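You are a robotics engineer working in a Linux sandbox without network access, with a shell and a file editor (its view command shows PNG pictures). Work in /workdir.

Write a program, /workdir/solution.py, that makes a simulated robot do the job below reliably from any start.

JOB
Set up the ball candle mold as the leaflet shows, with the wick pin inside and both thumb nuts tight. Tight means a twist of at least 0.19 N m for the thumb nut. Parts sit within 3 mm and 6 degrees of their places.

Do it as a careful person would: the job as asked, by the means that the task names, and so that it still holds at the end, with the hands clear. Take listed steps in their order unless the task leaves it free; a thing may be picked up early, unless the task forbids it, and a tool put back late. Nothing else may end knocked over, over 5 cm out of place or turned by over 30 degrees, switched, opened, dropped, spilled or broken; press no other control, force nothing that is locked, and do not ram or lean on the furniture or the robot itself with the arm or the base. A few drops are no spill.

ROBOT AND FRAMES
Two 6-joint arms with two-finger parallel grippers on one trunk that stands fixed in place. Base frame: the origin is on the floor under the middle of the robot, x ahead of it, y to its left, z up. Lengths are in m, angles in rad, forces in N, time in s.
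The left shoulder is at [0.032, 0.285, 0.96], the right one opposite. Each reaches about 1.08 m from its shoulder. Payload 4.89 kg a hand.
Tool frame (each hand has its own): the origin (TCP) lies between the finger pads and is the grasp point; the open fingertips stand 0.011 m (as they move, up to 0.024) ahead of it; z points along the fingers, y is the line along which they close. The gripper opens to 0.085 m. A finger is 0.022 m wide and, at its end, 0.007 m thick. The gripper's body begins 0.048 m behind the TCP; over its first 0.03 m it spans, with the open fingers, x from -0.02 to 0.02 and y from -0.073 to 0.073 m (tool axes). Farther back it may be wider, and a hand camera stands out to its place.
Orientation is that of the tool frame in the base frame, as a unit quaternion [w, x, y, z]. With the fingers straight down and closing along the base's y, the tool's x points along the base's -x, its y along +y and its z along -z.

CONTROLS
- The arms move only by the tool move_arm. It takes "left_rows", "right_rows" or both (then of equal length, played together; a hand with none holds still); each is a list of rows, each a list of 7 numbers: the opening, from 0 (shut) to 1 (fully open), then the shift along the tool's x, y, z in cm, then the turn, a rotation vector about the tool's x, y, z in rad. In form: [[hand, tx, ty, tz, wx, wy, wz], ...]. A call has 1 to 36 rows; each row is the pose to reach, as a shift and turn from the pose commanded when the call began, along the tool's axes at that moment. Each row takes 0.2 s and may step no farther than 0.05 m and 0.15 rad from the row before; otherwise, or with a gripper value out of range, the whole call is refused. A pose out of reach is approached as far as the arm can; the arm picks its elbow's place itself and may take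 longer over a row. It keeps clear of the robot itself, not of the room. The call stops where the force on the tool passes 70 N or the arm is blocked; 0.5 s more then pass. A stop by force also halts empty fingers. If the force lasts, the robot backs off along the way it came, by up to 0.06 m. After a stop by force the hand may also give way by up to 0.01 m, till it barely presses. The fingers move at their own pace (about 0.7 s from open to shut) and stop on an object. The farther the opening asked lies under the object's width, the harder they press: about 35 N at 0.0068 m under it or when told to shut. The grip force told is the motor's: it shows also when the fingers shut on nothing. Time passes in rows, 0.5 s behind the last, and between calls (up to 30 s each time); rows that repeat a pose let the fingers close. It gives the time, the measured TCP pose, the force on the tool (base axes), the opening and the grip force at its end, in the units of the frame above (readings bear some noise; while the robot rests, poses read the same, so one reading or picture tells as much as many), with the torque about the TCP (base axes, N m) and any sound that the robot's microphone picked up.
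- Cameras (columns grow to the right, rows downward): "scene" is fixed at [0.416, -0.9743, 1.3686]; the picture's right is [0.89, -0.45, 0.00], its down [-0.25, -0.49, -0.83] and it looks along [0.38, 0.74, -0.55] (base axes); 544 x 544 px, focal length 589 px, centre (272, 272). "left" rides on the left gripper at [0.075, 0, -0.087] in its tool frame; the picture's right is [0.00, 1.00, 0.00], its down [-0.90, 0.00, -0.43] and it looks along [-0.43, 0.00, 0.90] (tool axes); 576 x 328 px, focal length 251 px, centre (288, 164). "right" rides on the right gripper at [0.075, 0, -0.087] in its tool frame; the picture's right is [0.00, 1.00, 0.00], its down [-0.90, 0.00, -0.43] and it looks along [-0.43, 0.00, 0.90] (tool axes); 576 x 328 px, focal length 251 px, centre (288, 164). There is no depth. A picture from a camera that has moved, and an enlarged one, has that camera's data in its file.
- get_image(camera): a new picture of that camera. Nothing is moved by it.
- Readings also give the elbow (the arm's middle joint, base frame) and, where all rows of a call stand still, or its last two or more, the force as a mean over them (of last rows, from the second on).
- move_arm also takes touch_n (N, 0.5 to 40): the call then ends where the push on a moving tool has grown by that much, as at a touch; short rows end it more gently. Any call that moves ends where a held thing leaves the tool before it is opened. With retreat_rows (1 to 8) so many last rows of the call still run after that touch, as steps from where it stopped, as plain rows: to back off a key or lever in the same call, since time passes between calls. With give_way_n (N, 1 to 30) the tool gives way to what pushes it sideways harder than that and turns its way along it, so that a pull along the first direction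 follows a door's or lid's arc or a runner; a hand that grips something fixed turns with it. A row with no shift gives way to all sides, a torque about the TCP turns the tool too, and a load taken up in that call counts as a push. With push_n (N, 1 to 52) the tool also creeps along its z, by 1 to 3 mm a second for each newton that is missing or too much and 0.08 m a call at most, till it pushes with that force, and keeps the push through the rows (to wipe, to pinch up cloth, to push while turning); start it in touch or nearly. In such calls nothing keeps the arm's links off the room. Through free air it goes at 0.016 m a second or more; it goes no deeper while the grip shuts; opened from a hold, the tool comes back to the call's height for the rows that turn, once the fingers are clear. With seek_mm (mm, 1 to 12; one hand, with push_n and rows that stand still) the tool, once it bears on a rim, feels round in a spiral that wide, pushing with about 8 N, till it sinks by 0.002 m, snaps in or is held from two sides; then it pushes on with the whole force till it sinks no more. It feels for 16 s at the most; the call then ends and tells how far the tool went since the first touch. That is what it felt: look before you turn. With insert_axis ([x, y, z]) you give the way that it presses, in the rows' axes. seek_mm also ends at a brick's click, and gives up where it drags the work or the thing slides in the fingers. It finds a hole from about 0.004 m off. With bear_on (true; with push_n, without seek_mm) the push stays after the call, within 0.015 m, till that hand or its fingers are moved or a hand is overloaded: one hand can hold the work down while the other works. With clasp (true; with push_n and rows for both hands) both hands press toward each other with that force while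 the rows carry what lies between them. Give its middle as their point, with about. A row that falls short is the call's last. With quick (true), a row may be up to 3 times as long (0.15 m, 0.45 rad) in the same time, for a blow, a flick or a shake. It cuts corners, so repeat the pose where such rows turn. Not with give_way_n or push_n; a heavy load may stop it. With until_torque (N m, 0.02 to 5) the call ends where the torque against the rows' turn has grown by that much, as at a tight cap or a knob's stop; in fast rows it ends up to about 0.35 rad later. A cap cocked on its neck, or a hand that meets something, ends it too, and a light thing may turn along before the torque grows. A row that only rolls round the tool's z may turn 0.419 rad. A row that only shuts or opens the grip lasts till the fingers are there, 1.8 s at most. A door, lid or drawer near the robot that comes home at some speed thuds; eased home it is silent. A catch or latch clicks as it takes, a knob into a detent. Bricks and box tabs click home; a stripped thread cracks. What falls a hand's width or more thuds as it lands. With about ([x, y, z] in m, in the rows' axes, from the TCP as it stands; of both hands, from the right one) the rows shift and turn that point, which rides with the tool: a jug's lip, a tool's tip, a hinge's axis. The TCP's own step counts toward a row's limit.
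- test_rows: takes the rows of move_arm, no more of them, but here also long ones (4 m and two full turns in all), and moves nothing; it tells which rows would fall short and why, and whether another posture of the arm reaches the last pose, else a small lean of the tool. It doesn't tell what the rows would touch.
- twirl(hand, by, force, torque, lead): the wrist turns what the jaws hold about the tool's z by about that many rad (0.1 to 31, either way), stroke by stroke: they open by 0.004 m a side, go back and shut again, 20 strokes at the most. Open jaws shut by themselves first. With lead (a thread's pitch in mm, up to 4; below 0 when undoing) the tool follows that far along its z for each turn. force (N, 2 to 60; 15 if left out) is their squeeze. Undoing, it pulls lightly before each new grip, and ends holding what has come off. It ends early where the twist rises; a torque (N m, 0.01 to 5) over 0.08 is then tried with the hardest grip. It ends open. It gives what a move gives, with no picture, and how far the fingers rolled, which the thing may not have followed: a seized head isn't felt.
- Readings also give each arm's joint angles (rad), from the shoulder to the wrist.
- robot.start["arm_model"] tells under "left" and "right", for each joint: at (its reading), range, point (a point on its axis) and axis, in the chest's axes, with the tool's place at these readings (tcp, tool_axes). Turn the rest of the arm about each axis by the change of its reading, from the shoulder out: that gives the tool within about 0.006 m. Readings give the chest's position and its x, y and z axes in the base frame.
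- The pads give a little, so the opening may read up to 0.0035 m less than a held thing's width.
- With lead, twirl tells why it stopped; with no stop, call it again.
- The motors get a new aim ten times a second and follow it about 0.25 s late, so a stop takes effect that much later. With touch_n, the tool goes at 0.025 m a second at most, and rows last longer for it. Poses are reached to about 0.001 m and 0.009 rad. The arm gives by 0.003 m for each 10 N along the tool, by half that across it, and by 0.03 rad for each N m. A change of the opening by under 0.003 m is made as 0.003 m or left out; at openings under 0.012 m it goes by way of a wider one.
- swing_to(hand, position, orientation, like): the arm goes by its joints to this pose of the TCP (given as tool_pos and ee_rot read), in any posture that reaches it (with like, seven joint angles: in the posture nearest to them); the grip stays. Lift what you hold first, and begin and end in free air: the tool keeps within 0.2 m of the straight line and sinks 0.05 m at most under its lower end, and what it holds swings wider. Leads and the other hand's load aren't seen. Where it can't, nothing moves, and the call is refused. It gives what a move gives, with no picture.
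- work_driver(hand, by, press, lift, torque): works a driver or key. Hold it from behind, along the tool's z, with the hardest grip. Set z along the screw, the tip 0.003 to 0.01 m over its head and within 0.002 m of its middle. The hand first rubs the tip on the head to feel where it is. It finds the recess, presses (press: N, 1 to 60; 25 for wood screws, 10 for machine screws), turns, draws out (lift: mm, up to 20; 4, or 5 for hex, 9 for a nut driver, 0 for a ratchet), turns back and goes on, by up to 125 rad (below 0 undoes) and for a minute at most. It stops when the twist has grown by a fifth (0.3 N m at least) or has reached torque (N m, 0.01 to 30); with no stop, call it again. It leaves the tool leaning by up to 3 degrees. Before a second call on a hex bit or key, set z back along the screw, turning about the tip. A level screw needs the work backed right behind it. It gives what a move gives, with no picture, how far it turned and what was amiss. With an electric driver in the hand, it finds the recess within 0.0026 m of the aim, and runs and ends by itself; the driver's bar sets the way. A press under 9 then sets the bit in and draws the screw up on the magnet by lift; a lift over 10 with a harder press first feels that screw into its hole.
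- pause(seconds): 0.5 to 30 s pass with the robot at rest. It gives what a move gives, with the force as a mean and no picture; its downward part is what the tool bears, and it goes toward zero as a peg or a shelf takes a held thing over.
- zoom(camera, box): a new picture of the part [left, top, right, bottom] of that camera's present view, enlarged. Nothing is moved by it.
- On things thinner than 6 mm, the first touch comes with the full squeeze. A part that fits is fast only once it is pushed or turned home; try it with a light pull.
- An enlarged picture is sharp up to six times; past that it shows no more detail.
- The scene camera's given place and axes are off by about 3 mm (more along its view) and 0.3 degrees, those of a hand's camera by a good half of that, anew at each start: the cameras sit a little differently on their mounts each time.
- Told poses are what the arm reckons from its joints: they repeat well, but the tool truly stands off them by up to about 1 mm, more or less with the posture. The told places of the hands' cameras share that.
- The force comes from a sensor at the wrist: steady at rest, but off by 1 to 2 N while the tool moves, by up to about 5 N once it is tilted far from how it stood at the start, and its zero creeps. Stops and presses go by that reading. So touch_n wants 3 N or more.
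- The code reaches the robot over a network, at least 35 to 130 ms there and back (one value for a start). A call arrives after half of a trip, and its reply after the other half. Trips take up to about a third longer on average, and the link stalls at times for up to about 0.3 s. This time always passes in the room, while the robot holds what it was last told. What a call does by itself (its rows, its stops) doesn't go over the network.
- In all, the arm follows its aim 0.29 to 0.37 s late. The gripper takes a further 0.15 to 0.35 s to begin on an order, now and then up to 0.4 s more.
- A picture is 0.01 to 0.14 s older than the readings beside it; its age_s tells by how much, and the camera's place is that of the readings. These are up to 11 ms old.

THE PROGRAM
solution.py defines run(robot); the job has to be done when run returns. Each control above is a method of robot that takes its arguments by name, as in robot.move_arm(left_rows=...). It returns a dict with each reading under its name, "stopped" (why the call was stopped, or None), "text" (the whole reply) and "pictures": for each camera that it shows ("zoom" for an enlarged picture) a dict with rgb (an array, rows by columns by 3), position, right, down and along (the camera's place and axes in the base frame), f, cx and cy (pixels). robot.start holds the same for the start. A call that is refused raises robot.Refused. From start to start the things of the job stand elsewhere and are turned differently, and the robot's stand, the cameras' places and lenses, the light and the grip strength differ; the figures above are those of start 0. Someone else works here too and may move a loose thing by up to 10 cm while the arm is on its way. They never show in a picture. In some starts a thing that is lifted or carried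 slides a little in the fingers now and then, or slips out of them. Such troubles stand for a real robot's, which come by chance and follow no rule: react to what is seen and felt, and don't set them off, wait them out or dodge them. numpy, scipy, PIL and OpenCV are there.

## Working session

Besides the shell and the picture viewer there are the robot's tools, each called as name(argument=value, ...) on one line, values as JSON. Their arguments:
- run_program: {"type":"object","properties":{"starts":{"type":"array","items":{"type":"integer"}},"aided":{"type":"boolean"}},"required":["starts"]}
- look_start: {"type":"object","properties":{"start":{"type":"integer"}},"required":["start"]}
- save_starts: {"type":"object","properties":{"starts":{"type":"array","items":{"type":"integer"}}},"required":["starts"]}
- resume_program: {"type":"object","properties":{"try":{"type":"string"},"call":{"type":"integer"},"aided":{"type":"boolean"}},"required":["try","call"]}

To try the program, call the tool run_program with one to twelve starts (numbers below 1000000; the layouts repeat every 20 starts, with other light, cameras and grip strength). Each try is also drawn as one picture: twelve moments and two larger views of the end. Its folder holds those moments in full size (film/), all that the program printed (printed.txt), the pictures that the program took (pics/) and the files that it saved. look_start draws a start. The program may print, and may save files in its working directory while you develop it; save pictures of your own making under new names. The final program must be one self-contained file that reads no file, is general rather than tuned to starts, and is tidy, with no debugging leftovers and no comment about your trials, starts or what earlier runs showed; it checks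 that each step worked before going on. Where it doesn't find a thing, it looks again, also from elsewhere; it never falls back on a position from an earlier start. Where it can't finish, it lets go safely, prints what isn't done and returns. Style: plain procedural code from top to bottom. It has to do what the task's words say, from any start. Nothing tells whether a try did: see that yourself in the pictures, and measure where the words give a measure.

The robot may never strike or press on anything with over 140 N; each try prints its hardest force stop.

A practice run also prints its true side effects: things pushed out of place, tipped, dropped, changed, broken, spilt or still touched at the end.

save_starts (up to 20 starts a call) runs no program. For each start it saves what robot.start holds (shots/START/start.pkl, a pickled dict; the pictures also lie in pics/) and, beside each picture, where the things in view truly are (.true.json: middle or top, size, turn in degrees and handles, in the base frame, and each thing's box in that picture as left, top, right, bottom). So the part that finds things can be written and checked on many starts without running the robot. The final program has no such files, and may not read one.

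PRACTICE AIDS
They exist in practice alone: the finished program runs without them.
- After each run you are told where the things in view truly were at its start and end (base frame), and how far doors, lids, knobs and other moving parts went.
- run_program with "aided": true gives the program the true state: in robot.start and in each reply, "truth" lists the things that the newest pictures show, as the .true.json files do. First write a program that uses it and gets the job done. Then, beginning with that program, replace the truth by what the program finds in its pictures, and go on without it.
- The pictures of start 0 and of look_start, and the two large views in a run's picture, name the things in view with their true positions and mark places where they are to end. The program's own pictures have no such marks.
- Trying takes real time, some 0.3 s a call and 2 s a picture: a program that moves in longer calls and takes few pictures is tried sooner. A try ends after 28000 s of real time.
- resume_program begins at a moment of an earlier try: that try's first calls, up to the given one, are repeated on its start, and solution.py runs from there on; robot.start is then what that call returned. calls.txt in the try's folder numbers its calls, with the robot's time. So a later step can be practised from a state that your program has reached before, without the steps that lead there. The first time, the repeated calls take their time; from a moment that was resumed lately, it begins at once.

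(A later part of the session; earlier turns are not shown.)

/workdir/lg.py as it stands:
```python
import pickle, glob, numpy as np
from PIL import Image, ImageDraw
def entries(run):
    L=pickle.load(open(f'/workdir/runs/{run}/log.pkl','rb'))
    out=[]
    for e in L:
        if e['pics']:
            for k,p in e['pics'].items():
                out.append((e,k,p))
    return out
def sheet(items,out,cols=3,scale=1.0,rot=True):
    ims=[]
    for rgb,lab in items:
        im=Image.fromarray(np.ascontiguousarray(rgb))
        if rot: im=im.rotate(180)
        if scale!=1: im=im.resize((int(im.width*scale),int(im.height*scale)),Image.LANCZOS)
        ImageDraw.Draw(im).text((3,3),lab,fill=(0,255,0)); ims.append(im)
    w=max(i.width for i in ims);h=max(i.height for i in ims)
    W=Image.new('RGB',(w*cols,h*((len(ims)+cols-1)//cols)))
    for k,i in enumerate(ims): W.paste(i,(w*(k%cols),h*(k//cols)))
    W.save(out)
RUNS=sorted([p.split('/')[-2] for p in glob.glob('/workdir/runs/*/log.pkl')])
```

```bash
cd /workdir; cat src/g_job.py; cat build.py inject.py
```

```text
# ---------------------------------------------------------------- handling the parts

def reach_for(robot, name, way):
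    """Puts the open fingers round a part, looking at it from just above and again before they shut."""
    hand, arm, grip = way.hand, ARMS[way.hand], way.grip
    arm.grip, arm.held = grip, way.held
    MISSES.append(way.tool)
    travel(robot, hand, moved(way.tool, way.lift), grip.opening)
    before = THINGS[name]
    views = look_at(robot, [name])
    score, THINGS[name] = refine(views, name, before)
    if score < SURE:
        score, THINGS[name] = best_of([(score * 1.1, THINGS[name]), refine(views, name, before, 0.008)])
    tool = THINGS[name] @ np.linalg.inv(way.held)
    if score < FAIR or apart(before, THINGS[name])[0] > 0.006 or apart(before, THINGS[name])[1] > 0.25:
        raise Setback(f"the {name} is not where it was")
    if not settle(robot, hand, moved(tool, UP * 0.025)):
        raise Setback(f"the hand has met something over the {name}")
    if collides(moved(tool, -UP * MM), grip.width, skins([name]), MM) or hand_balls(hand, tool, grip.width)[0][:4, 2].min() < BENCH + 0.004:
        tool = moved(tool, -UP * 0.003)
    touched = follow(robot, hand, [moved(tool, UP * 0.008)], 0.004, touch_n=5) or follow(robot, hand, [tool], 0.0015, touch_n=4)
    if touched and arm.tool[2, 3] > tool[2, 3] + 0.0055:
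        raise Setback(f"the fingers have met something on the way to the {name}")
    before = THINGS[name]
    score, THINGS[name] = refine(look_at(robot, [name]), name, before, 0.0015)
    if score < FAIR or apart(before, THINGS[name])[0] > 0.004:
        raise Setback(f"the {name} has moved")
    MISSES.pop()


def take(robot, name, way):
    """Grips a part and checks that the fingers hold it."""
    arm = ARMS[way.hand]
    reach_for(robot, name, way)
    MISSES.append(way.tool)
    set_fingers(robot, way.hand, max(0, way.grip.width - 0.011))
    if abs(arm.width - way.grip.width) > min(0.004, 0.6 * way.grip.width):
        raise Setback(f"the fingers have not got hold of the {name}")
    MISSES.pop()
    arm.load, arm.held = name, np.linalg.inv(arm.tool) @ THINGS[name]
    arm.held[1, 3] -= to_base(arm.held, way.grip.point)[1]


def release(robot, hand):
    arm = ARMS[hand]
    THINGS[arm.load], arm.load = arm.tool @ arm.held, None
    set_fingers(robot, hand, arm.grip.opening)


def measure_load(robot, hand, bases):
    """Sees how the part now lies in the hand, and where the things are that it is to sit on. Tells whether the part
    could be made out."""
    arm, name = ARMS[hand], ARMS[hand].load
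    guess = THINGS[name] = arm.tool @ arm.held
    views = look_at(robot, [name, *bases])
    for base in bases:
        score, place = best_of([refine(views, base, THINGS[base], slack) for slack in (0.0015, 0.004)])
        if score > FAIR:
            THINGS[base] = place
        elif base == "stand":
            raise Setback("the stand is not where it was")
    best, pivot = FAIR / 1.1, pose(to_base(guess, arm.grip.point), turn_between(np.eye(4), arm.tool))
    slips = [(0, 0, 1), (0, 0, 3)] + [(angle, sink, 2) for angle in (0, 0.15, -0.15, 0.3, -0.3, 0.5, -0.5)
                                      for sink in (0.003, 0.01)]
    for angle, sink, scale in slips:
        if best < SURE:
            start = moved(pivot @ pose(turn=(0, angle, 0)) @ np.linalg.inv(pivot) @ guess, -UP * sink)
            slack = scale * np.array([0.002, 0.0005, 0.002, 0.02, 0.06, 0.04])
            place, score = fit(views, SHAPES[name], start, slack, others_than(name), pivot, 60 * scale)
            if score > 1.1 * best:
                best, THINGS[name] = score, place
    arm.held = np.linalg.inv(arm.tool) @ THINGS[name]
    return best > FAIR


def carry(robot, hand, place):
    """Takes the held part to that pose, feeling its way. Where it meets something, it looks how the part now
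    lies in the hand and goes on by another way."""
    arm = ARMS[hand]
    for _ in range(4):
        start, end = arm.tool, place @ np.linalg.inv(arm.held)
        path = way_across(hand, start, end, arm.width, arm.load, arm.held)
        if path is None:
            raise Setback(f"there is no clear way for the {arm.load}")
        if path[0, 2, 3] > start[2, 3] + 0.002 and follow(robot, hand, path[:1], 0.005, touch_n=10):
            raise Setback(f"the {arm.load} is held back")
        if not follow(robot, hand, path[1:], touch_n=6) and settle(robot, hand, end):
            return
        follow(robot, hand, [moved(arm.tool, UP * 0.012)], 0.005, touch_n=10)
        measure_load(robot, hand, [])
    raise Setback(f"the {arm.load} keeps meeting something")


def line_up(robot, hand, goal, height, bases):
    """Brings the held part, by sight, to that height straight over the goal, or with none over its seat. Gives
    the tool's pose with the part down there, or None if it has met something."""
    arm, name = ARMS[hand], ARMS[hand].load
    for _ in range(5):
        if not measure_load(robot, hand, bases):
            raise Setback(f"the {name} cannot be made out in the hand")
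        place = nearest_alike(name, THINGS[name], moved(seat(name), UP * release_gap(name)) if goal is None else goal)
        tool = place @ np.linalg.inv(arm.held)
        if not np.isfinite(strain(hand, np.array([tool, moved(tool, UP * height)]), arm.width, 0.816)).all() \
                or collides(moved(tool, UP * 0.003), arm.width, skins([name]), 0) \
                or name in NUTS and goal is None and tool[2, 2] > -0.99:
            raise Setback(f"the {name} lies badly in the hand")
        distance, angle = apart(THINGS[name], moved(place, UP * height))
        if not settle(robot, hand, moved(tool, UP * height)):
            return None
        if distance < 0.004 and angle < 0.06:
            return tool
    raise Setback(f"the {name} keeps shifting in the hand")


def set_down(robot, hand, goal):
    """Sets the held part down on the bench."""
    carry(robot, hand, moved(goal, UP * 0.02))
    tool = line_up(robot, hand, goal, 0.02, [])
    if tool is None:
        raise Setback(f"the {ARMS[hand].load} has met something over the bench")
    follow(robot, hand, [moved(tool, -UP * 0.004)], 0.0015, touch_n=4)
    release(robot, hand)


def nudge(robot, name):
    """Slides a part that cannot be gripped where it lies a little way into the open."""
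    hand, tool, shift, on_top = plan_nudge(name)
    MISSES.append(tool)
    travel(robot, hand, moved(tool, UP * 0.04), 0)
    if settle(robot, hand, moved(tool, UP * 0.012)):
        follow(robot, hand, [moved(tool, -UP * (0.008 if on_top else 0.001))], 0.0015, touch_n=4)
        follow(robot, hand, [moved(ARMS[hand].tool, shift - UP * MM * on_top)], 0.003, touch_n=7)
    go_home(robot, hand)


def start_thread(robot, hand):
    """Turns the held nut on the stud's tip under a light push. Tells whether it then withstands a light pull."""
    arm = ARMS[hand]
    start, axis = arm.tool, pose((arm.tool @ arm.held)[:3, 3])
    turning = axis @ spin(-np.arange(18) * 0.125) @ np.linalg.inv(axis) @ start
    follow(robot, hand, turning[1:], push_n=4)
    height = arm.tool[2, 3]
    follow(robot, hand, [moved(arm.tool, UP * 0.012)], 0.001, touch_n=6)
    if arm.tool[2, 3] < height + 0.007:
        return True
    follow(robot, hand, moved(turning[::-1], UP * 0.012))
    return False


def put_in_seat(robot, hand, goal):
    """Lowers the held part into its seat by touch, and lets go once it is seen or felt to sit there. A part that
    goes over the pin is lined up above the pin first, and taken up there again if it meets something."""
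    arm, name = ARMS[hand], ARMS[hand].load
    bases, top, entry = list(dict.fromkeys(["stand", SEATS[name][3]])), coming_height(name), SEATS[name][2] + 0.006
    carry(robot, hand, moved(goal, UP * top))
    height = top
    for attempt in range(6):
        tool = line_up(robot, hand, None, height, bases)
        if tool is not None and height > entry + 0.01:
            height = entry
            tool = line_up(robot, hand, None, entry, bases) if settle(robot, hand, moved(tool, UP * entry)) else None
        if tool is None:
            height = top
        else:
            if attempt:
                tool = moved(tool, 0.8 * MM * spin(2.4 * attempt)[:3, 0])
                settle(robot, hand, moved(tool, UP * height))
            follow(robot, hand, [moved(tool, -UP * (0.001 if release_gap(name) else 0.004))], 0.0015, touch_n=4)
            if start_thread(robot, hand) if name in NUTS else measure_load(robot, hand, bases) \
                    and is_seated(name, min(0.004, 0.7 * SEATS[name][2]) + release_gap(name)):
                return release(robot, hand)
        rise = goal[2, 3] + height - (arm.tool @ arm.held)[2, 3]
        follow(robot, hand, [moved(arm.tool, UP * max(rise, 0.006))], 0.005, touch_n=15)
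    raise Setback(f"the {name} will not go into its seat")


def spare_spot(hand):
    """A free place on the bench for what the hand holds, upright if it nearly is, that the hand can reach."""
    arm, name = ARMS[hand], ARMS[hand].load
    place = arm.tool @ arm.held
    turns = [nearest_alike(name, place, np.eye(4))] * (tilt_of(place) < 0.6) + [place]
    for turn in turns:
        goals, costs = free_spots(name, spin(np.array([-1, -0.5, 0, 0.5, 1])) @ pose(turn=turn_between(np.eye(4), turn)))
        goals = moved(goals, UP * release_gap(name))
        tools = goals @ np.linalg.inv(arm.held)
        costs = costs + strain(hand, moved(tools, UP * 0.02), arm.grip.opening)
        for k in np.argsort(costs)[:np.isfinite(costs).sum()]:
            if not collides(moved(tools[k], UP * 0.01), arm.grip.opening, skins([name]), 0.003) \
                    and way_across(hand, arm.tool, moved(tools[k], UP * 0.02), arm.width, name, arm.held) is not None:
                return goals[k]
    raise Setback(f"there is no room for the {name}")


def let_go(robot, hand):
    """After a setback: puts down what the hand still holds, on the free bench if it can, and goes home."""
    arm = ARMS[hand]
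    if arm.load:
        try:
            measure_load(robot, hand, [])
            carry(robot, hand, moved(spare_spot(hand), UP * 0.02))
            measure_load(robot, hand, [])
        except Setback as why:
            print(f"Setback: {why}")
    if arm.load:
        THINGS[arm.load], name, arm.load = arm.tool @ arm.held, arm.load, None
        lowest = to_base(THINGS[name], SHAPES[name].skin)[:, 2].min()
        follow(robot, hand, [moved(arm.tool, UP * (BENCH - 0.005 - lowest))], 0.002, touch_n=4)
        THINGS[name] = arm.tool @ arm.held
    if arm.grip and arm.opening < arm.grip.width:
        set_fingers(robot, hand, arm.grip.opening)
    try:
        go_home(robot, hand)
    except Setback:
        above = moved(arm.tool, [-0.03, 0, 0.1])
        follow(robot, hand, glide(hand, above, home(hand), 0), touch_n=15)
        set_fingers(robot, hand, OPEN)


# ---------------------------------------------------------------- the job

def lies_over(name, points):
    """Whether a part lies over any of the points, or close beside them."""
    if name not in THINGS:
        return False
    skin = to_base(THINGS[name], SHAPES[name].skin)
    distance, nearest = cKDTree(points[:, :2]).query(skin[:, :2])
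    return ((distance < 0.004) & (skin[:, 2] > points[nearest, 2])).any()


def move_part(robot, name):
    """Takes a part to its seat, or, where that can't be done as it lies, to a better place on the bench. Later
    parts that lie in its way are set aside first."""
    if not is_sure(name) or tilt_of(THINGS[name]) > 0.15:
        look_closer(robot, name)
    needed = np.vstack([to_base(place, SHAPES[name].skin) for place in (THINGS[name], seat(name))])
    in_way = [other for other in PARTS[PARTS.index(name) + 1:] if lies_over(other, needed)]
    name = in_way[-1] if in_way else name
    to_seat = None if in_way else plan_to_seat(name)
    way = to_seat or plan_on_bench(name)
    if way:
        take(robot, name, way)
        (put_in_seat if to_seat else set_down)(robot, way.hand, way.goal)
        go_home(robot, way.hand)
    else:
        nudge(robot, name)


def slide_stand(robot, seated):
    """Slides the stand nearer, holding it by the lower half or the dome, if its studs are hard to reach."""
    handle = "dome" if "dome" in seated else "lower half" if seated == ["lower half"] else None
    way = handle and stud_excess(THINGS["stand"]) > 0 and plan_stand_move(handle, seated)
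    if not way:
        return False
    arm = ARMS[way.hand]
    take(robot, handle, way)
    arm.load, start, end = None, arm.tool, way.goal @ np.linalg.inv(arm.held)
    shift, turn = (end - start)[:3, 3] * [1, 1, 0], turn_between(start, end) * UP
    play = 0.003 * unit(shift), 0.02 * unit(turn)
    follow(robot, way.hand, [moved(start, shift + play[0], turn + play[1])], 0.003, touch_n=25)
    set_fingers(robot, way.hand, way.grip.opening)
    stand = arm.tool @ np.linalg.inv(start) @ THINGS["stand"]
    THINGS["stand"] = pose(np.append(stand[:2, 3], BENCH), turn_between(np.eye(4), stand) * UP)
    move_with_stand(seated)
    go_home(robot, way.hand)
    return True


def tighten(robot, name):
    """Turns a nut till it takes the twist. Tells whether it did so at once, being tight already."""
    way = plan(name, THINGS[name][None], np.zeros(1), 0, to_turn=True)
    if not way:
        raise Setback(f"the {name} cannot be reached")
    reach_for(robot, name, way)
    rolled = 0
    for _ in range(4):
        reply = note(robot.twirl(hand=way.hand, by=18, lead=1.0, torque=TWIST))
        rolled += abs(reply["fingers rolled"])
        if reply["stopped"]:
            break
    THINGS[name] = moved(THINGS[name], -UP * min(rolled / (2 * np.pi) * MM, THINGS[name][2, 3] - BENCH - 0.055))
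    go_home(robot, way.hand)
    is_tight = "torque asked for" in (reply["stopped"] or "") and rolled < 2
    if is_tight and THINGS[name][2, 3] > BENCH + 0.0575:
        raise Setback(f"the {name} has seized before it is down")
    return is_tight


def run(robot):
    THINGS.clear()
    SIGHTINGS.clear()
    MISSES.clear()
    SHAPES.update(make_shapes())
    for hand in SIDES:
        ARMS[hand] = SimpleNamespace(offset=np.zeros(3), home_offset=np.zeros(3), mount=np.eye(4), opening=OPEN,
                                     load=None, grip=None)
    note(robot.start)
    for hand, arm in ARMS.items():
        picture = robot.start["pictures"][hand]
        arm.lens, arm.f = np.linalg.inv(arm.tool) @ camera_of(picture), picture["f"]
        arm.frame = np.array(picture["rgb"].shape[1::-1], float)
    calibrated, seated, loose, setbacks = False, [], list(NUTS), []
    for _ in range(60):
        try:
            for hand in ARMS:
                go_home(robot, hand)
            if not calibrated:
                calibrate(robot)
                calibrated = True
            seated = survey(robot, seated, [name for name in NUTS if name not in loose])
            missing = [name for name in PARTS if name not in seated]
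            if loose and slide_stand(robot, seated):
                continue
            if loose and missing in ([], ["cup"]):
                loose = loose[1:] + ([] if tighten(robot, loose[0]) else loose[:1])
            elif missing:
                move_part(robot, missing[0])
            else:
                print("The mold is set up.")
                return
        except (Setback, robot.Refused) as why:
            print(f"Setback: {why}")
            setbacks.append(str(why))
            for hand in ARMS:
                let_go(robot, hand)
            if setbacks.count(str(why)) > 5:
                break
    print("Not done:", ", ".join([f"placing the {name}" for name in PARTS if name not in seated]
                                 + [f"tightening the {name}" for name in loose]))
import sys,glob
s=''.join(open(f).read() for f in sorted(glob.glob('/workdir/src/*.py')))
if 'final' not in sys.argv:
    s+=open('/workdir/devtail.py').read()
    for a in sys.argv[1:]: s+=open(a).read()
open('/workdir/solution.py','w').write(s); compile(s,'solution.py','exec'); print(len(s.split('\n')),'lines')

# ---- practice only: drop each part once at a random moment of its carry; the nuts are not run down
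import os as _os
_R = np.random.default_rng(int.from_bytes(_os.urandom(4), "little")); _I = {"left": {n: 1 for n in PARTS}, "at": None}
_carry0 = carry
def carry(robot, hand, place):
    name = ARMS[hand].load
    if _I["left"].get(name) and _R.random() < 0.85:
        _I["left"][name] -= 1; _I["at"] = _R.choice(["lift", "glide", "hover"], p=[0.2, 0.6, 0.2])
    try:
        _carry0(robot, hand, place)
        if _I["at"]:
            _I["at"] = "now"; follow(robot, hand, [ARMS[hand].tool])
    finally: _I["at"] = None
def _fault(s, name, kw):
    at = _I["at"]
    if name == "move_arm" and (at == "now" or at == "lift" and kw.get("touch_n") == 10 or at in ("lift", "glide") and kw.get("touch_n") == 6):
        key = "left_rows" if "left_rows" in kw else "right_rows"; rows = kw[key]; k = int(_R.integers(len(rows) // 2 if at == "lift" else 0, len(rows))) + 1
        _I["at"] = None; r = s.r.move_arm(**dict(kw, **{key: rows[:k]})); _T["n"] += 1
        w = r[key[:-4] + "opening"]; _p("INJECT", at, r[key[:-4] + "tool_pos"])
        s.r.move_arm(**{key: [[min(1, (w + 0.01) / OPEN), 0, 0, 0, 0, 0, 0]]}); _T["n"] += 1
        return {key: [[rows[0][0], 0, 0, 0, 0, 0, 0]]}
    return kw
def tighten(robot, name):
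    return True
```

```bash
cd /workdir; cat devtail.py v.sh s.sh endv.py rp.py
```

```text
# ======== development logging (not part of the final program)
import pickle as _pk, time as _tm, traceback as _tb
_f = open("out.txt", "w"); _T = {"t": 0, "n": 0, "truth": [], "t0": _tm.time()}; _LOG = []; _VIEWS = []
np.set_printoptions(precision=1, suppress=True, linewidth=200)
_N = {'stand': 'mold stand', 'lower half': 'lower mold half', 'wick pin': 'wick pin', 'gasket': 'red gasket', 'dome': 'domed mold half', 'first nut': 'thumb nut', 'second nut': 'thumb nut', 'cup': 'yellow pouring cup', 'board': 'parts board'}
def _p(*a): _f.write("[%d %.0f] " % (_T["n"], _T["t"]) + " ".join(str(x) for x in a) + "\n"); _f.flush()
_print = print
def print(*a):
    _p("PRINT", *a)
    if not str(a[0]).startswith("Setback"): _print(_T["n"], " ".join(a)[:40])
def _ps(P): return "(%.0f %.0f %.1f y%.0f t%.0f)" % (*(P[:3, 3] * 1e3), np.degrees(np.arctan2(P[1, 0], P[0, 0])), np.degrees(tilt_of(P)))
def _err(name, P):
    e = _errv(name, P)
    return "" if e is None else "err %s y%.0f T%d" % (e[0] * 1e3, e[1], e[2])
def _errv(name, P):
    L = [t for t in _T["truth"] if t["name"] == _N[name]]
    if not L: return None
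    sk = to_base(P, SHAPES[name].skin); H = {"stand": 62, "lower half": 34, "wick pin": 108, "gasket": 3, "dome": 42, "cup": 35, "board": 15}.get(name, 26) * MM
    c = to_base(P, UP * H / 2); t = min(L, key=lambda t: np.linalg.norm(c - t["centre"]))
    per = 1e-9 if SHAPES[name].is_round else 90 if name == "board" else 180
    return c - t["centre"], (np.degrees(np.arctan2(P[1, 0], P[0, 0])) - t["yaw"] + per / 2) % per - per / 2, t["tilt"]
class _Spy:
    def __init__(s, robot): s.r = robot; s.start = robot.start; s.Refused = robot.Refused
    def __getattr__(s, name):
        def f(**kw):
            kw = _fault(s, name, kw)
            r = getattr(s.r, name)(**kw); _T["n"] += 1; _T["t"] = r.get("t", _T["t"])
            if r.get("truth"): _T["truth"] = r["truth"] + ([t for t in _T["truth"] if t["name"] not in [u["name"] for u in r["truth"]]])
            h = kw.get("hand") or ("left" if "left_rows" in kw else "right")
            if name != "zoom":
                _LOG.append(("call", _T["n"], name, kw, {k: v for k, v in r.items() if k not in ("pictures", "truth")}))
                if r["stopped"] or name == "twirl" or "sound" in r["text"] or "push_n" in kw:
                    _p("   ", name, h, "F", r.get(h + "_contact_force"), "M", r.get(h + "_moment"), "w", r.get(h + "_opening"), r.get("fingers rolled", ""), (r["stopped"] or "")[:75], r.get("sound", ""))
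            else: _T["pic"] = r["pictures"]["zoom"]
            return r
        return f
def _fault(s, name, kw):
    return kw
def _wrap(fn, after):
    g = globals()[fn]
    def w(*a, **k):
        t0 = _tm.process_time(); r = g(*a, **k); after(r, _tm.process_time() - t0, *a, **k); return r
    globals()[fn] = w
def _ids(views): return [v.n for v in views]
def _look(v, dt, robot, hand, pts):
    v.n = _T["n"]; _LOG.append(("view", v.n, hand, {k: x for k, x in _T["pic"].items() if k != "rgb"}, v.camera.copy(), v.hands, dict(THINGS), list(_T["truth"])))
_wrap("look", _look)
_S = {"on": 0, "L": []}
def _refine(r, dt, views, name, guess, slack=0.003):
    _LOG.append(("refine", _T["n"], _ids(views), name, guess, slack, r, dict(THINGS)))
    if _S["on"]: _S["L"].append((name, r[0], r[1]))
    else: _p("  refine", name, "%.2f" % r[0], _ps(r[1]), _err(name, r[1]))
_wrap("refine", _refine)
_wrap("search", lambda r, dt, views, model, region, tilts, others: _p("  search", np.round(region, 2).ravel().tolist(), len(views), np.round(tilts[:2], 1), ["%.2f" % s for s in sorted([s for s, _ in r])[::-1][:3]], "%.0fs" % dt))
_update0 = update
def update(robot, names):
    _S["on"], _S["L"] = 1, []
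    try: _update0(robot, names)
    finally: _S["on"] = 0
    out = []
    for name in names:
        if name not in THINGS: out.append("%s:LOST(%s)" % (name, " ".join("%.2f" % s for n, s, P in _S["L"] if n == name))); continue
        if name == "stand" and _T.get("upd"): _T["upd"] = [u for u in _T["upd"] if u[0] != "S" or len(u) > 3]
        sc = [s for n, s, P in _S["L"] if n == name and P is THINGS[name]][0]; e = _errv(name, THINGS[name]); k = len([1 for n, s, P in _S["L"] if n == name])
        bad = e is not None and (np.linalg.norm(e[0][:2]) > 2.5e-3 or abs(e[0][2]) > 3e-3 or abs(e[1]) > 3 or abs(np.degrees(tilt_of(THINGS[name])) - e[2]) > 3)
        out.append("%s%d%s" % (name[0].upper() if name != "second nut" else "N", round(sc * 100), "*" * (k - 1)) + (" !%s %s" % (_ps(THINGS[name]), _err(name, THINGS[name])) if bad else " " + _ps(THINGS[name]) if tilt_of(THINGS[name]) > 0.1 else ""))
    _T["upd"] = _T.get("upd", []) + out
_wrap("look_closer", lambda r, dt, robot, name: _p("CLOSER", name, _ps(THINGS[name]), _err(name, THINGS[name]), "%.0fs" % dt))
_wrap("plan_nudge", lambda r, dt, name: _p("NUDGE", name, r[0], _ps(r[1]), r[2] * 1e3, r[3], "%.0fs" % dt))
_wrap("fit_mount", lambda r, dt, *a: _p("mount", r[0][:3, 3] * 1e3, turn_between(np.eye(4), r[0]) * 1e3, _ps(r[1]), "%.2f" % r[2]))
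_wrap("calibrate", lambda r, dt, *a: _p("offsets", [(a.offset * 1e3, a.home_offset * 1e3) for a in ARMS.values()]))
_wrap("survey", lambda r, dt, *a: (_p("SURVEY", "".join(n[0] if n != "second nut" else "n" for n in r), "%.0fs" % dt, *_T.pop("upd", [])), _LOG.append(("survey", _T["n"], r, dict(THINGS)))))
def _plan(r, dt, name, *a, **k):
    if r:
        tool = THINGS[name] @ np.linalg.inv(r.held); end = r.goal @ np.linalg.inv(r.held)
        _p("PLAN", name, r.hand, "%.2f" % r.cost, r.grip.point * 1e3, "tool", _ps(tool), "end", _ps(end), "%.0fs" % dt)
    else: _p("PLAN", name, None, "%.0fs" % dt)
_wrap("plan", _plan)
_fit0 = fit
def fit(views, model, guess, slack, others=(), frame=None, tries=60):
    r = _fit0(views, model, guess, slack, others, frame, tries)
    if frame is not None:
        name = [a.load for a in ARMS.values() if a.load][0]
        _LOG.append(("held", _T["n"], _ids(views), name, guess, slack, frame, r, dict(THINGS)))
        _T["held"] = _T.get("held", []) + [(r[1], r[0], guess)]
    return r
_ml0 = measure_load
def measure_load(robot, hand, bases):
    _S["on"], _S["L"], _T["held"], name = 1, [], [], ARMS[hand].load
    try: return _ml0(robot, hand, bases)
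    finally:
        _S["on"] = 0; P = THINGS[name]; g = _T["held"][0][2] if _T["held"] else P
        _p("  held", "%.2f/%.2f(%d)" % (_T["held"][0][0], max(h[0] for h in _T["held"]), len(_T["held"])) if _T["held"] else "", _ps(P), "mv", (P - g)[:3, 3] * 1e3, "%.0f" % np.degrees(apart(g, P)[1]), _err(name, P), *["%s%d %s" % (n[0].upper(), s * 100, _err(n, B)[4:-3]) for n, s, B in _S["L"] if B is THINGS.get(n)])
_wrap("take", lambda r, dt, robot, name, way: _p("TOOK", name, ARMS[way.hand].width))
_wrap("release", lambda r, dt, robot, hand: _p("RELEASED"))
_run0 = run
def run(robot):
    try: _run0(_Spy(robot))
    except Exception: _p(_tb.format_exc()); _print(_tb.format_exc()[-600:])
    finally: _pk.dump(_LOG, open("log2.pkl", "wb")); _print("real %.0fs" % (_tm.time() - _T["t0"]))
#!/bin/bash
# condensed log: v.sh run [from] [to]
awk -v a=${2:-0} -v b=${3:-99999} '/^\[[0-9]+ /{n=substr($1,2)+0} {if(n>=a&&n<=b) print}' runs/$1/out.txt | grep -v -E "  search" | sed -e 's/  */ /g' -e 's/stopped in row \([0-9]*\) ([a-z]* hand): the force on the tool.*/touch \1/' | cut -c1-260
#!/bin/bash
# very short log: s.sh run-prefix
for d in runs/$1*; do echo "== $d $(tail -1 $d/out.txt | cut -c1-90)"; grep -E "PRINT Setback|PRINT [a-z]|LOST|!\(|Traceback|Error|left the tool" $d/out.txt | sed -e 's/  */ /g' | cut -c1-${2:-200} | head -${3:-12}; done
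from rp import *
# last home views of runs, cropped round a point: endv.py run:x,y,z ...
ims=[]
for a in sys.argv[1:]:
    run,p=a.split(':')[:2]; R=Run(run); p=np.array([float(x) for x in p.split(',')]); upto=int(a.split(':')[2]) if a.count(':')>1 else 1e9
    for hand in SIDES:
        best=None
        for n in [n for n in sorted(R.V) if R.V[n][2]==hand and n<=upto][-4:]:
            v=R.view(n); u=project(v,p)
            if (u>20).all() and (u<v.size-20).all() and (best is None or v.f>best.f): best=v
        if best is None: continue
        k=300/(0.13*best.f/np.linalg.norm(best.camera[:3,3]-p)); im=cv2.resize(np.uint8(best.rgb),None,fx=k,fy=k,interpolation=cv2.INTER_CUBIC)
        ims.append((crop(best,im,p,k,150),run[4:]+hand+str(best.n)))
sheet(ims,'/workdir/pics/a.png',4)
import glob,pickle,time,json,sys
from PIL import Image
from lg import sheet
for f in sorted(glob.glob('/workdir/src/*.py')): exec(open(f).read())
np.set_printoptions(precision=1,suppress=True,linewidth=170)
SHAPES.update(make_shapes())
for h in SIDES: ARMS[h]=SimpleNamespace(offset=np.zeros(3),tool=home(h),load=None,width=OPEN,opening=OPEN)
def ps(P): return "(%.1f %.1f %.1f y%.0f t%.1f)" % (*(P[:3, 3] * 1e3), np.degrees(np.arctan2(P[1, 0], P[0, 0])), np.degrees(tilt_of(P)))
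class Run:
    def __init__(s,run):
        s.run=run; s.L=pickle.load(open(f'/workdir/runs/{run}/log2.pkl','rb')); s.V={e[1]:e for e in s.L if e[0]=='view'}
        s.F=dict(zip(s.V,sorted(glob.glob(f'/workdir/runs/{run}/pics/*_zoom.png'),key=lambda f:int(f.split('/')[-1][:-9]))[-len(s.V):]))
    def view(s,n):
        _,_,hand,pic,cam,hands,things,truth=s.V[n]
        v=make_view(dict(pic,rgb=np.array(Image.open(s.F[n]).convert('RGB'))),cam,hands)
        v.hand,v.things,v.truth,v.n=hand,things,truth,n; return v
    def at(s,kind,n=None,name=None): return [e for e in s.L if e[0]==kind and (n is None or e[1]==n) and (name is None or e[3]==name)]
def draw(v,things,k=1,names=None):
    im=cv2.resize(np.uint8(v.rgb),None,fx=k,fy=k,interpolation=cv2.INTER_CUBIC); items=[(SHAPES[n],P) for n,P in things.items()]
    for n,P in things.items():
        if names is not None and n not in names: continue
        pts,_=outline(SHAPES[n],P,v.camera[:3,3]); s=visible(v,pts,items)
        for u in project(v,pts[s]):
            x,y=(u+0.5)*k-0.5; cv2.circle(im,(int(x*16),int(y*16)),10,(0,255,0),-1,cv2.LINE_AA,4)
    return im
def crop(v,im,p,k,r):
    u=((project(v,p)+0.5)*k).astype(int); im=np.pad(im,((r,r),(r,r),(0,0))); u=np.clip(u,0,np.array(im.shape[1::-1])-2*r); return im[u[1]:u[1]+2*r,u[0]:u[0]+2*r]
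if __name__=='__main__':
    R=Run(sys.argv[1]); ims=[]
    for a in sys.argv[2:]:
        v=R.view(int(a.rstrip('o'))); later=[e for e in R.L if e[0] in('view',) and e[1]>v.n+3]
        ims.append((draw(v,later[0][6] if a.endswith('oo') and later else v.things) if a.endswith('o') else np.uint8(v.rgb),a+v.hand))
    sheet(ims,'/workdir/pics/a.png',2)
```

```bash
cd /workdir; for r in 33 39 44 42; do echo "== $r"; grep -n -E "INJECT|PRINT|NUDGE|CLOSER|left the tool" runs/019_start$r/out.txt | sed -e 's/  */ /g' | cut -c1-150 | tail -22; done
```

```text
== 33
49:[122 181] PRINT Setback: there is no clear way for the wick pin
73:[197 296] INJECT now [0.8247, 0.0516, 0.9028]
74:[199 300] PRINT Setback: the gasket has slipped out of the fingers
91:[261 376] INJECT lift [0.9027, 0.1596, 0.8339]
92:[263 381] PRINT Setback: the dome has slipped out of the fingers
110:[334 478] INJECT glide [0.8126, -0.035, 0.926]
111:[336 487] PRINT Setback: the first nut has slipped out of the fingers
117:[350 508] PRINT Setback: there is no clear way for the hand
123:[361 528] PRINT Setback: there is no clear way for the hand
129:[372 547] PRINT Setback: there is no clear way for the hand
135:[383 567] PRINT Setback: there is no clear way for the hand
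141:[398 587] PRINT Setback: there is no clear way for the hand
147:[409 606] PRINT Setback: there is no clear way for the hand
148:[410 611] PRINT Not done: placing the first nut, placing the second nut, placing the cup, tightening the first nut, tightening the second nut
== 39
29:[60 98] INJECT now [0.8453, -0.0223, 0.8188]
30:[62 102] PRINT Setback: the lower half has slipped out of the fingers
38:[85 137] INJECT glide [0.8484, -0.0739, 0.8915]
39:[87 145] PRINT Setback: the wick pin has slipped out of the fingers
47:[110 197] PRINT Setback: there is no clear way for the hand
55:[129 248] PRINT Setback: there is no clear way for the hand
63:[148 295] PRINT Setback: there is no clear way for the hand
71:[167 343] PRINT Setback: there is no clear way for the hand
79:[186 391] PRINT Setback: there is no clear way for the hand
87:[205 437] PRINT Setback: there is no clear way for the hand
88:[206 442] PRINT Not done: placing the wick pin, placing the gasket, placing the dome, placing the first nut, placing the second nut, placing the cu
== 44
29:[62 82] INJECT lift [0.7824, 0.1612, 0.8392]
30:[64 89] PRINT Setback: the lower half has slipped out of the fingers
52:[143 212] INJECT glide [0.8613, -0.0847, 0.8821]
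55:[150 225] move_arm right F [0.0, 0.4, -0.4] M [-0.05, -0.03, 0.01] w 0.0 stopped in row 5 (right hand): the held thing left the tool; the commanded
56:[150 225] PRINT Setback: the wick pin has slipped out of the fingers
65:[172 264] CLOSER wick pin (860 -137 747.5 y46 t92) err [-1.1 -0.9 1.3] y-0 T93 8s
70:[182 287] PRINT Setback: the fingers have not got hold of the wick pin
75:[197 318] CLOSER wick pin (860 -137 748.1 y46 t93) err [-1.5 -0.9 1.7] y-0 T93 8s
79:[204 339] PRINT Setback: the fingers have met something on the way to the wick pin
84:[218 367] CLOSER wick pin (860 -137 747.7 y46 t92) err [-1.3 -1. 1.4] y-0 T93 8s
88:[226 389] PRINT Setback: the fingers have met something on the way to the wick pin
93:[240 418] CLOSER wick pin (859 -137 748.3 y47 t93) err [-1.6 -1. 1.8] y-0 T93 7s
97:[247 438] PRINT Setback: the fingers have met something on the way to the wick pin
102:[261 467] CLOSER wick pin (860 -137 747.9 y46 t92) err [-1.4 -1. 1.6] y-0 T93 8s
107:[268 487] PRINT Setback: the fingers have met something on the way to the wick pin
112:[282 516] CLOSER wick pin (861 -137 746.7 y45 t93) err [-0.5 -0.5 0.2] y0 T93 8s
117:[290 538] PRINT Setback: the fingers have met something on the way to the wick pin
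122:[304 567] CLOSER wick pin (860 -137 747.7 y46 t92) err [-1.3 -1.1 1.4] y0 T93 8s
126:[312 588] PRINT Setback: the fingers have met something on the way to the wick pin
127:[315 597] PRINT Not done: placing the wick pin, placing the gasket, placing the dome, placing the first nut, placing the second nut, placing the c
== 42
29:[59 86] INJECT glide [0.7916, 0.1326, 0.8418]
30:[61 90] PRINT Setback: the lower half has slipped out of the fingers
86:[256 383] INJECT lift [0.8013, -0.1568, 0.8623]
87:[258 390] PRINT Setback: the first nut has slipped out of the fingers
105:[308 470] INJECT glide [0.8283, -0.083, 0.8579]
106:[310 477] PRINT Setback: the second nut has slipped out of the fingers
115:[330 507] CLOSER second nut (832 -135 770.9 y-177 t179) err [-0.5 -0.6 -0.1] y0 T180 7s
132:[367 584] CLOSER second nut (762 104 751.6 y-89 t91) err [-0.7 -0.6 -0.5] y0 T90 6s
146:[406 652] PRINT Setback: the fingers have not got hold of the second nut
152:[423 676] PRINT Setback: the fingers have not got hold of the second nut
157:[441 702] PRINT Setback: the fingers have not got hold of the second nut
162:[458 729] PRINT Setback: the fingers have not got hold of the second nut
167:[475 756] PRINT Setback: the fingers have not got hold of the second nut
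172:[495 782] PRINT Setback: the fingers have not got hold of the second nut
173:[498 790] PRINT Not done: placing the second nut, placing the cup, tightening the first nut, tightening the second nut
```

```bash
cd /workdir; ./v.sh 019_start42 305 460; echo; ./v.sh 019_start44 150 250; echo; ./v.sh 019_start33 330 365;  echo; ./v.sh 019_start39 85 130
```

```text
[305 465] refine second nut 0.63 (843 -156 746.1 y-9 t0) err [-1. 0.8 1.1] y-0 T0
[306 467] TOOK second nut 0.0245
[308 470] INJECT glide [0.8283, -0.083, 0.8579]
[310 477] PRINT Setback: the second nut has slipped out of the fingers
[323 484] SURVEY lwgdf 7s B73 C71 N63*** (831 -135 772.0 y-178 t179) S77 F71
[330 507] refine second nut 0.58 (832 -135 770.1 y-177 t178) err [-0.5 -0.6 -0.9] y-0 T180
[330 507] CLOSER second nut (832 -135 770.9 y-177 t179) err [-0.5 -0.6 -0.1] y0 T180 7s
[330 507] PLAN second nut None 0s
[330 507] PLAN second nut None 0s
[330 507] PLAN second nut None 0s
[330 507] PLAN second nut None 0s
[330 507] PLAN second nut left 5.92 [0. 0. 4.] tool (815 -132 779.4 y169 t126) end (770 109 769.5 y-173 t143) 1s
[334 526] refine second nut 0.58 (831 -135 771.2 y-178 t176) err [-2.3 0.2 0.3] y-0 T180
[340 532] refine second nut 0.62 (830 -135 771.1 y-179 t177) err [-2.8 0.1 0.2] y-0 T180
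[341 534] TOOK second nut 0.0133
[346 550] held 0.61/0.61(1) (763 103 769.3 y-138 t94) mv [-0.2 -1.1 -2.3] 4 err [0.2 0.3 0.3] y0 T94
[350 552] held 0.60/0.60(1) (763 103 772.3 y-83 t90) mv [ 0.3 -0.2 -0.2] 1 err [-0.5 -0.5 0.3] y-0 T89
[352 558] move_arm left F [0.1, -0.9, 1.3] M [0.18, -0.1, -0.1] w 0.0128 touch 17
[353 559] RELEASED
[360 566] SURVEY lwgdf 2s B77 C72 N59 (762 104 752.3 y-64 t90) S77 F70
[367 584] refine second nut 0.62 (762 104 751.6 y-89 t91) err [-0.7 -0.6 -0.5] y0 T90
[367 584] CLOSER second nut (762 104 751.6 y-89 t91) err [-0.7 -0.6 -0.5] y0 T90 6s
[367 584] PLAN second nut None 0s
[367 584] PLAN second nut left 2.32 [ 0. 0. 21.] tool (727 94 761.6 y12 t124) end (755 118 776.2 y163 t146) 0s
[371 600] refine second nut 0.67 (761 104 752.1 y-75 t90) err [-1.1 -0.3 0.1] y-0 T90
[374 606] move_arm left F [-0.2, -1.3, -0.7] M [0.09, -0.17, 0.11] w 0.0405 touch 6
[376 606] refine second nut 0.72 (762 104 752.5 y-80 t90) err [-0.9 -0.3 0.5] y0 T90
[377 607] TOOK second nut 0.0248
[386 620] held 0.72/0.72(1) (764 115 758.1 y164 t0) mv [-0.5 -0.7 -1.7] 0 err [-0.7 -0.3 0.1] y-0 T1
[388 626] move_arm left F [0.0, -0.5, -0.6] M [0.02, -0.08, 0.01] w 0.0248 touch 17
[389 627] RELEASED
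[395 633] SURVEY lwgdf 2s B76 C71 N70 S76 F68
[395 633] PLAN second nut left 3.89 [0. 0. 4.] tool (765 114 766.0 y179 t180) end (825 -72 826.3 y145 t180) 2s
[399 643] refine second nut 0.63 (766 114 740.8 y164 t0) err [-0.5 -0.7 0.8] y-0 T0
[405 649] refine second nut 0.61 (765 114 740.3 y164 t0) err [-0.7 -1.1 0.3] y-0 T0
[406 652] PRINT Setback: the fingers have not got hold of the second nut
[413 659] SURVEY lwgdf 2s B76 C70 N74 S77 F67
[413 659] PLAN second nut left 4.03 [0. 0. 4.] tool (765 114 766.2 y89 t180) end (825 -73 826.3 y145 t180) 2s
[417 669] refine second nut 0.70 (766 114 740.7 y165 t0) err [-0.4 0.1 0.7] y-0 T0
[420 674] move_arm left F [0.0, 0.4, 1.0] M [-0.03, 0.0, 0.01] w 0.0284 touch 6
[422 674] refine second nut 0.75 (766 114 740.6 y165 t0) err [-0.3 0.2 0.6] y-0 T0
[423 676] PRINT Setback: the fingers have not got hold of the second nut
[430 684] SURVEY lwgdf 2s B76 C71 N73 S77 F68
[430 684] PLAN second nut left 4.15 [0. 0. 4.] tool (765 114 765.9 y-90 t180) end (825 -72 826.3 y145 t180) 2s
[434 694] refine second nut 0.65 (765 114 740.6 y164 t0) err [ 0.2 -0.5 0.6] y-0 T0
[440 700] refine second nut 0.69 (765 114 740.5 y164 t0) err [-0. -0.4 0.5] y-0 T0
[441 702] PRINT Setback: the fingers have not got hold of the second nut
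[448 710] SURVEY lwgdf 2s B77 C71 N71 S77 F68
[448 710] PLAN second nut left 4.43 [0. 0. 4.] tool (764 114 765.9 y15 t180) end (825 -72 826.3 y145 t180) 2s
[452 722] refine second nut 0.66 (765 114 740.6 y164 t0) err [-0.3 0.2 0.6] y-0 T0
[457 728] refine second nut 0.65 (765 115 740.5 y163 t0) err [-0.3 0.5 0.5] y0 T0
[458 729] PRINT Setback: the fingers have not got hold of the second nut

[150 225] move_arm right F [0.0, 0.4, -0.4] M [-0.05, -0.03, 0.01] w 0.0 stopped in row 5 (right hand): the held thing left the tool; the commanded 
[150 225] PRINT Setback: the wick pin has slipped out of the fingers
[165 233] SURVEY l 13s B72 G67 C64 F67 N59 D66 W53**** (860 -137 746.6 y47 t94) S65 L55
[172 264] refine wick pin 0.51 (860 -137 746.9 y46 t92) err [-0.9 -1.1 0.7] y-0 T93
[172 264] CLOSER wick pin (860 -137 747.5 y46 t92) err [-1.1 -0.9 1.3] y-0 T93 8s
[172 264] PLAN wick pin right 4.92 [ 0. 0. 90.] tool (793 -62 765.5 y-39 t132) end (844 -38 857.1 y-162 t136) 1s
[176 281] refine wick pin 0.54 (861 -137 747.0 y47 t93) err [ 0.5 -0.9 0.4] y0 T93
[179 286] move_arm right F [0.6, 1.6, 1.0] M [-0.21, 0.02, -0.17] w 0.0252 touch 5
[181 286] refine wick pin 0.57 (861 -137 747.8 y48 t94) err [ 0.5 -0.9 0.5] y0 T93
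[182 287] PRINT Setback: the fingers have not got hold of the wick pin
[190 299] SURVEY l 3s B73 G67 C65 F67 N59 D66 W72 (860 -137 747.7 y47 t93) S65 L54
[197 318] refine wick pin 0.53 (861 -137 746.3 y46 t93) err [-0.1 -0.4 -0.5] y0 T93
[197 318] CLOSER wick pin (860 -137 748.1 y46 t93) err [-1.5 -0.9 1.7] y-0 T93 8s
[197 318] PLAN wick pin left 5.18 [ 0. 0. 90.] tool (790 -64 764.0 y133 t132) end (864 -10 857.1 y-87 t136) 0s
[201 334] refine wick pin 0.54 (861 -137 746.3 y47 t94) err [ 0.2 -0.1 -1.4] y0 T93
[204 339] move_arm left F [2.4, -4.4, 1.1] M [0.42, 0.2, 0.18] w 0.0252 touch 4
[204 339] PRINT Setback: the fingers have met something on the way to the wick pin
[211 348] SURVEY l 3s B73 G67 C65 F66 N57 D66 W71 (860 -137 747.4 y46 t93) S65 L55
[218 367] refine wick pin 0.50 (860 -137 747.4 y46 t92) err [-1.1 -1.2 1.2] y-0 T93
[218 367] CLOSER wick pin (860 -137 747.7 y46 t92) err [-1.3 -1. 1.4] y-0 T93 8s
[218 367] PLAN wick pin right 5.89 [ 0. 0. 90.] tool (791 -64 763.8 y-47 t132) end (846 -37 857.2 y-162 t136) 0s
[222 383] refine wick pin 0.51 (862 -138 746.9 y47 t93) err [ 0.6 -1.4 -0.3] y0 T93
[226 389] move_arm right F [0.8, 1.5, 1.5] M [-0.21, 0.0, -0.13] w 0.0252 touch 5
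[226 389] PRINT Setback: the fingers have met something on the way to the wick pin
[233 399] SURVEY l 3s B72 G67 C64 F66 N58 D67 W70 (860 -137 747.3 y46 t93) S64 L55
[240 418] refine wick pin 0.48 (859 -137 748.3 y47 t93) err [-1.6 -1.1 1.9] y0 T93
[240 418] CLOSER wick pin (859 -137 748.3 y47 t93) err [-1.6 -1. 1.8] y-0 T93 7s
[240 418] PLAN wick pin right 4.81 [ 0. 0. 65.] tool (807 -86 768.7 y-52 t141) end (843 -38 830.2 y-162 t126) 0s
[244 433] refine wick pin 0.55 (863 -138 743.5 y46 t92) err [ 1.7 -1.6 -2.3] y0 T93
[247 438] move_arm right F [-0.8, 0.1, 1.4] M [-0.19, -0.02, -0.1] w 0.0245 touch 4
[247 438] PRINT Setback: the fingers have met something on the way to the wick pin

[330 470] refine first nut 0.64 (792 -156 745.4 y-4 t0) err [0.3 0.3 0.4] y-0 T0
[331 472] TOOK first nut 0.0239
[334 478] INJECT glide [0.8126, -0.035, 0.926]
[336 487] PRINT Setback: the first nut has slipped out of the fingers
[348 493] SURVEY lwgd 10s B78 C67 F52*** (916 -11 752.5 y30 t90) N61 S67 D68
[350 508] PRINT Setback: there is no clear way for the hand
[359 513] SURVEY lwgd 9s B78 C67 F51* (916 -11 752.7 y30 t91) N61 S68 D68
[361 528] PRINT Setback: there is no clear way for the hand

[85 137] INJECT glide [0.8484, -0.0739, 0.8915]
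[87 145] PRINT Setback: the wick pin has slipped out of the fingers
[108 152] SURVEY l 38s B77 G69 C70 F70 N64 D66 W41******* (881 -62 762.2 y-73 t101) S72 L54
[110 197] PRINT Setback: there is no clear way for the hand
[127 203] SURVEY l 39s B77 G69 C71 F70 N62 D66 W42***** (882 -62 761.8 y-72 t101) S72 L56
[129 248] PRINT Setback: there is no clear way for the hand
```

```bash
cd /workdir; for r in 35 43 36; do echo "== $r"; grep -E "INJECT|PRINT|NUDGE|CLOSER|left the tool|TOOK|RELEASED" runs/019_start$r/out.txt | sed -e 's/  */ /g' -e 's/PRINT Setback: //' -e 's/err .*//' | cut -c1-110 | head -60 | tail -48; done
```

```text
== 35
[174 266] the gasket has slipped out of the fingers
[197 294] TOOK gasket 0.02
[216 314] RELEASED
[234 337] TOOK dome 0.0221
[236 340] INJECT glide [0.8652, 0.0687, 0.903]
[238 347] the dome has slipped out of the fingers
[263 378] TOOK dome 0.0224
[265 384] move_arm left F [0.5, -0.8, -0.3] M [0.09, 0.09, -0.03] w 0.0127 stopped in row 5 (left hand): the h
[265 384] the dome has slipped out of the fingers
[286 417] CLOSER dome (871 36 748.0 y-71 t13) 
[301 437] TOOK dome 0.0224
[321 463] RELEASED
[337 485] TOOK first nut 0.0247
[338 485] INJECT lift [0.7926, -0.1701, 0.8489]
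[340 491] the first nut has slipped out of the fingers
[359 514] TOOK first nut 0.0247
[360 517] move_arm right F [0.3, 0.4, -0.3] M [-0.05, 0.04, -0.01] w 0.0135 stopped in row 12 (right hand): th
[360 517] the first nut has slipped out of the fingers
[380 540] TOOK first nut 0.0244
[381 545] move_arm right F [0.4, 0.4, -0.4] M [-0.05, 0.05, -0.01] w 0.0143 stopped in row 20 (right hand): th
[381 545] the first nut has slipped out of the fingers
[400 566] TOOK first nut 0.0247
[413 598] RELEASED
[431 621] TOOK second nut 0.0247
[437 631] INJECT now [0.8042, -0.0985, 0.8512]
[439 635] the second nut has slipped out of the fingers
[473 667] TOOK cup 0.0481
[475 669] INJECT glide [0.8382, -0.0786, 0.9113]
[477 678] the cup has slipped out of the fingers
[494 710] CLOSER cup (972 -188 746.4 y2 t57) 
[494 710] NUDGE cup right (958 -204 812.2 y180 t146) [ 0. 30. 0.] True 1s
[514 758] CLOSER cup (971 -188 745.7 y3 t57) 
[514 758] NUDGE cup right (951 -242 788.0 y180 t146) [ 0. 42. 0.] False 1s
[536 810] CLOSER cup (981 -178 746.8 y-10 t55) 
[536 810] NUDGE cup right (963 -184 812.5 y150 t146) [ 0. 30. 0.] True 1s
[554 857] CLOSER cup (981 -178 746.1 y-9 t55) 
[554 857] NUDGE cup right (931 -208 788.9 y150 t146) [29.7 29.7 0. ] False 1s
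[574 904] CLOSER cup (988 -178 746.0 y-15 t56) 
[574 904] NUDGE cup right (960 -189 811.5 y180 t146) [ -0. -30. 0.] True 1s
[598 955] CLOSER cup (992 -185 746.3 y-18 t59) 
[598 955] NUDGE cup right (967 -199 811.0 y180 t146) [ -0. -30. 0.] True 1s
[618 1002] CLOSER cup (992 -185 746.9 y-18 t59) 
[618 1002] NUDGE cup right (967 -199 811.5 y180 t146) [ -0. -30. 0.] True 1s
[638 1050] CLOSER cup (993 -185 746.7 y-19 t59) 
[638 1050] NUDGE cup right (967 -199 811.4 y180 t146) [ -0. -30. 0.] True 1s
[658 1098] CLOSER cup (993 -185 745.6 y-15 t59) 
[658 1098] NUDGE cup right (966 -198 810.1 y180 t146) [ -0. -30. 0.] True 1s
[680 1148] CLOSER cup (992 -185 746.5 y-18 t59) 
== 43
[182 366] INJECT glide [0.8198, -0.1219, 0.893]
[184 372] the wick pin has slipped out of the fingers
[201 406] CLOSER wick pin (819 -144 746.1 y3 t81) 
[212 442] the fingers have not got hold of the wick pin
[227 473] CLOSER wick pin (824 -144 746.7 y-1 t81) 
[239 504] TOOK wick pin 0.0032
[252 526] RELEASED
[269 550] TOOK gasket 0.0201
[271 552] INJECT glide [0.7548, -0.2433, 0.8335]
[273 556] the gasket has slipped out of the fingers
[296 584] TOOK gasket 0.0201
[322 619] RELEASED
[341 643] TOOK dome 0.0224
[343 646] INJECT glide [0.8188, -0.0334, 0.9298]
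[345 658] the dome has slipped out of the fingers
[374 750] CLOSER wick pin (826 -35 768.0 y-16 t60) 
[383 781] TOOK wick pin 0.0032
[402 806] RELEASED
[423 892] CLOSER gasket (816 -45 795.1 y-92 t19) 
[427 928] the gasket is not where it was
[467 1084] CLOSER lower half (816 -44 758.0 y87 t0) 
[477 1129] TOOK wick pin 0.0032
[486 1149] RELEASED
[501 1154] NUDGE gasket left (830 -36 816.9 y90 t163) [-55. 0. 0.] False 1s
[524 1234] the gasket is not where it was
[546 1315] TOOK lower half 0.0775
[558 1329] RELEASED
[593 1456] CLOSER lower half (816 -45 757.5 y-92 t0) 
[603 1499] TOOK lower half 0.0775
[617 1514] RELEASED
[664 1650] CLOSER lower half (817 -45 757.2 y88 t0) 
[674 1693] TOOK lower half 0.0775
[687 1707] RELEASED
[724 1837] CLOSER lower half (816 -45 757.4 y-92 t0) 
[735 1881] TOOK lower half 0.0775
[745 1892] RELEASED
[782 2020] CLOSER lower half (816 -45 757.5 y89 t0) 
[793 2064] TOOK lower half 0.0775
[805 2078] RELEASED
[844 2206] CLOSER lower half (816 -45 757.4 y88 t0) 
[855 2250] TOOK lower half 0.0775
[867 2264] RELEASED
[906 2394] CLOSER lower half (817 -45 757.3 y88 t0) 
[916 2437] TOOK lower half 0.0775
[929 2452] RELEASED
[966 2581] CLOSER lower half (816 -45 757.3 y89 t0) 
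[979 2627] TOOK lower half 0.0775
[991 2641] RELEASED
== 36
[56 81] TOOK lower half 0.0777
[66 104] RELEASED
[83 129] TOOK lower half 0.0777
[103 160] TOOK lower half 0.0766
[123 191] TOOK wick pin 0.0032
[125 194] INJECT glide [0.8588, -0.015, 0.8817]
[143 220] the wick pin keeps meeting something
[151 234] move_arm right F [-0.3, 0.5, -0.1] M [-0.06, -0.03, -0.01] w 0.0 stopped in row 6 (right hand): the 
[175 293] CLOSER wick pin (871 -87 763.1 y113 t101) 
[185 318] TOOK wick pin 0.0032
[210 352] RELEASED
[228 376] TOOK gasket 0.0199
[230 377] INJECT glide [0.8829, -0.0624, 0.9021]
[232 389] the gasket has slipped out of the fingers
[257 419] TOOK gasket 0.0199
[271 436] RELEASED
[291 462] TOOK dome 0.0224
[293 465] INJECT glide [0.866, 0.0089, 0.9319]
[295 476] the dome has slipped out of the fingers
[330 591] CLOSER wick pin (876 -19 768.9 y21 t61) 
[340 624] TOOK wick pin 0.0032
[358 646] RELEASED
[403 799] CLOSER gasket (860 -15 792.6 y86 t178) 
[407 835] the gasket is not where it was
[451 1006] there is no clear way for the hand
```

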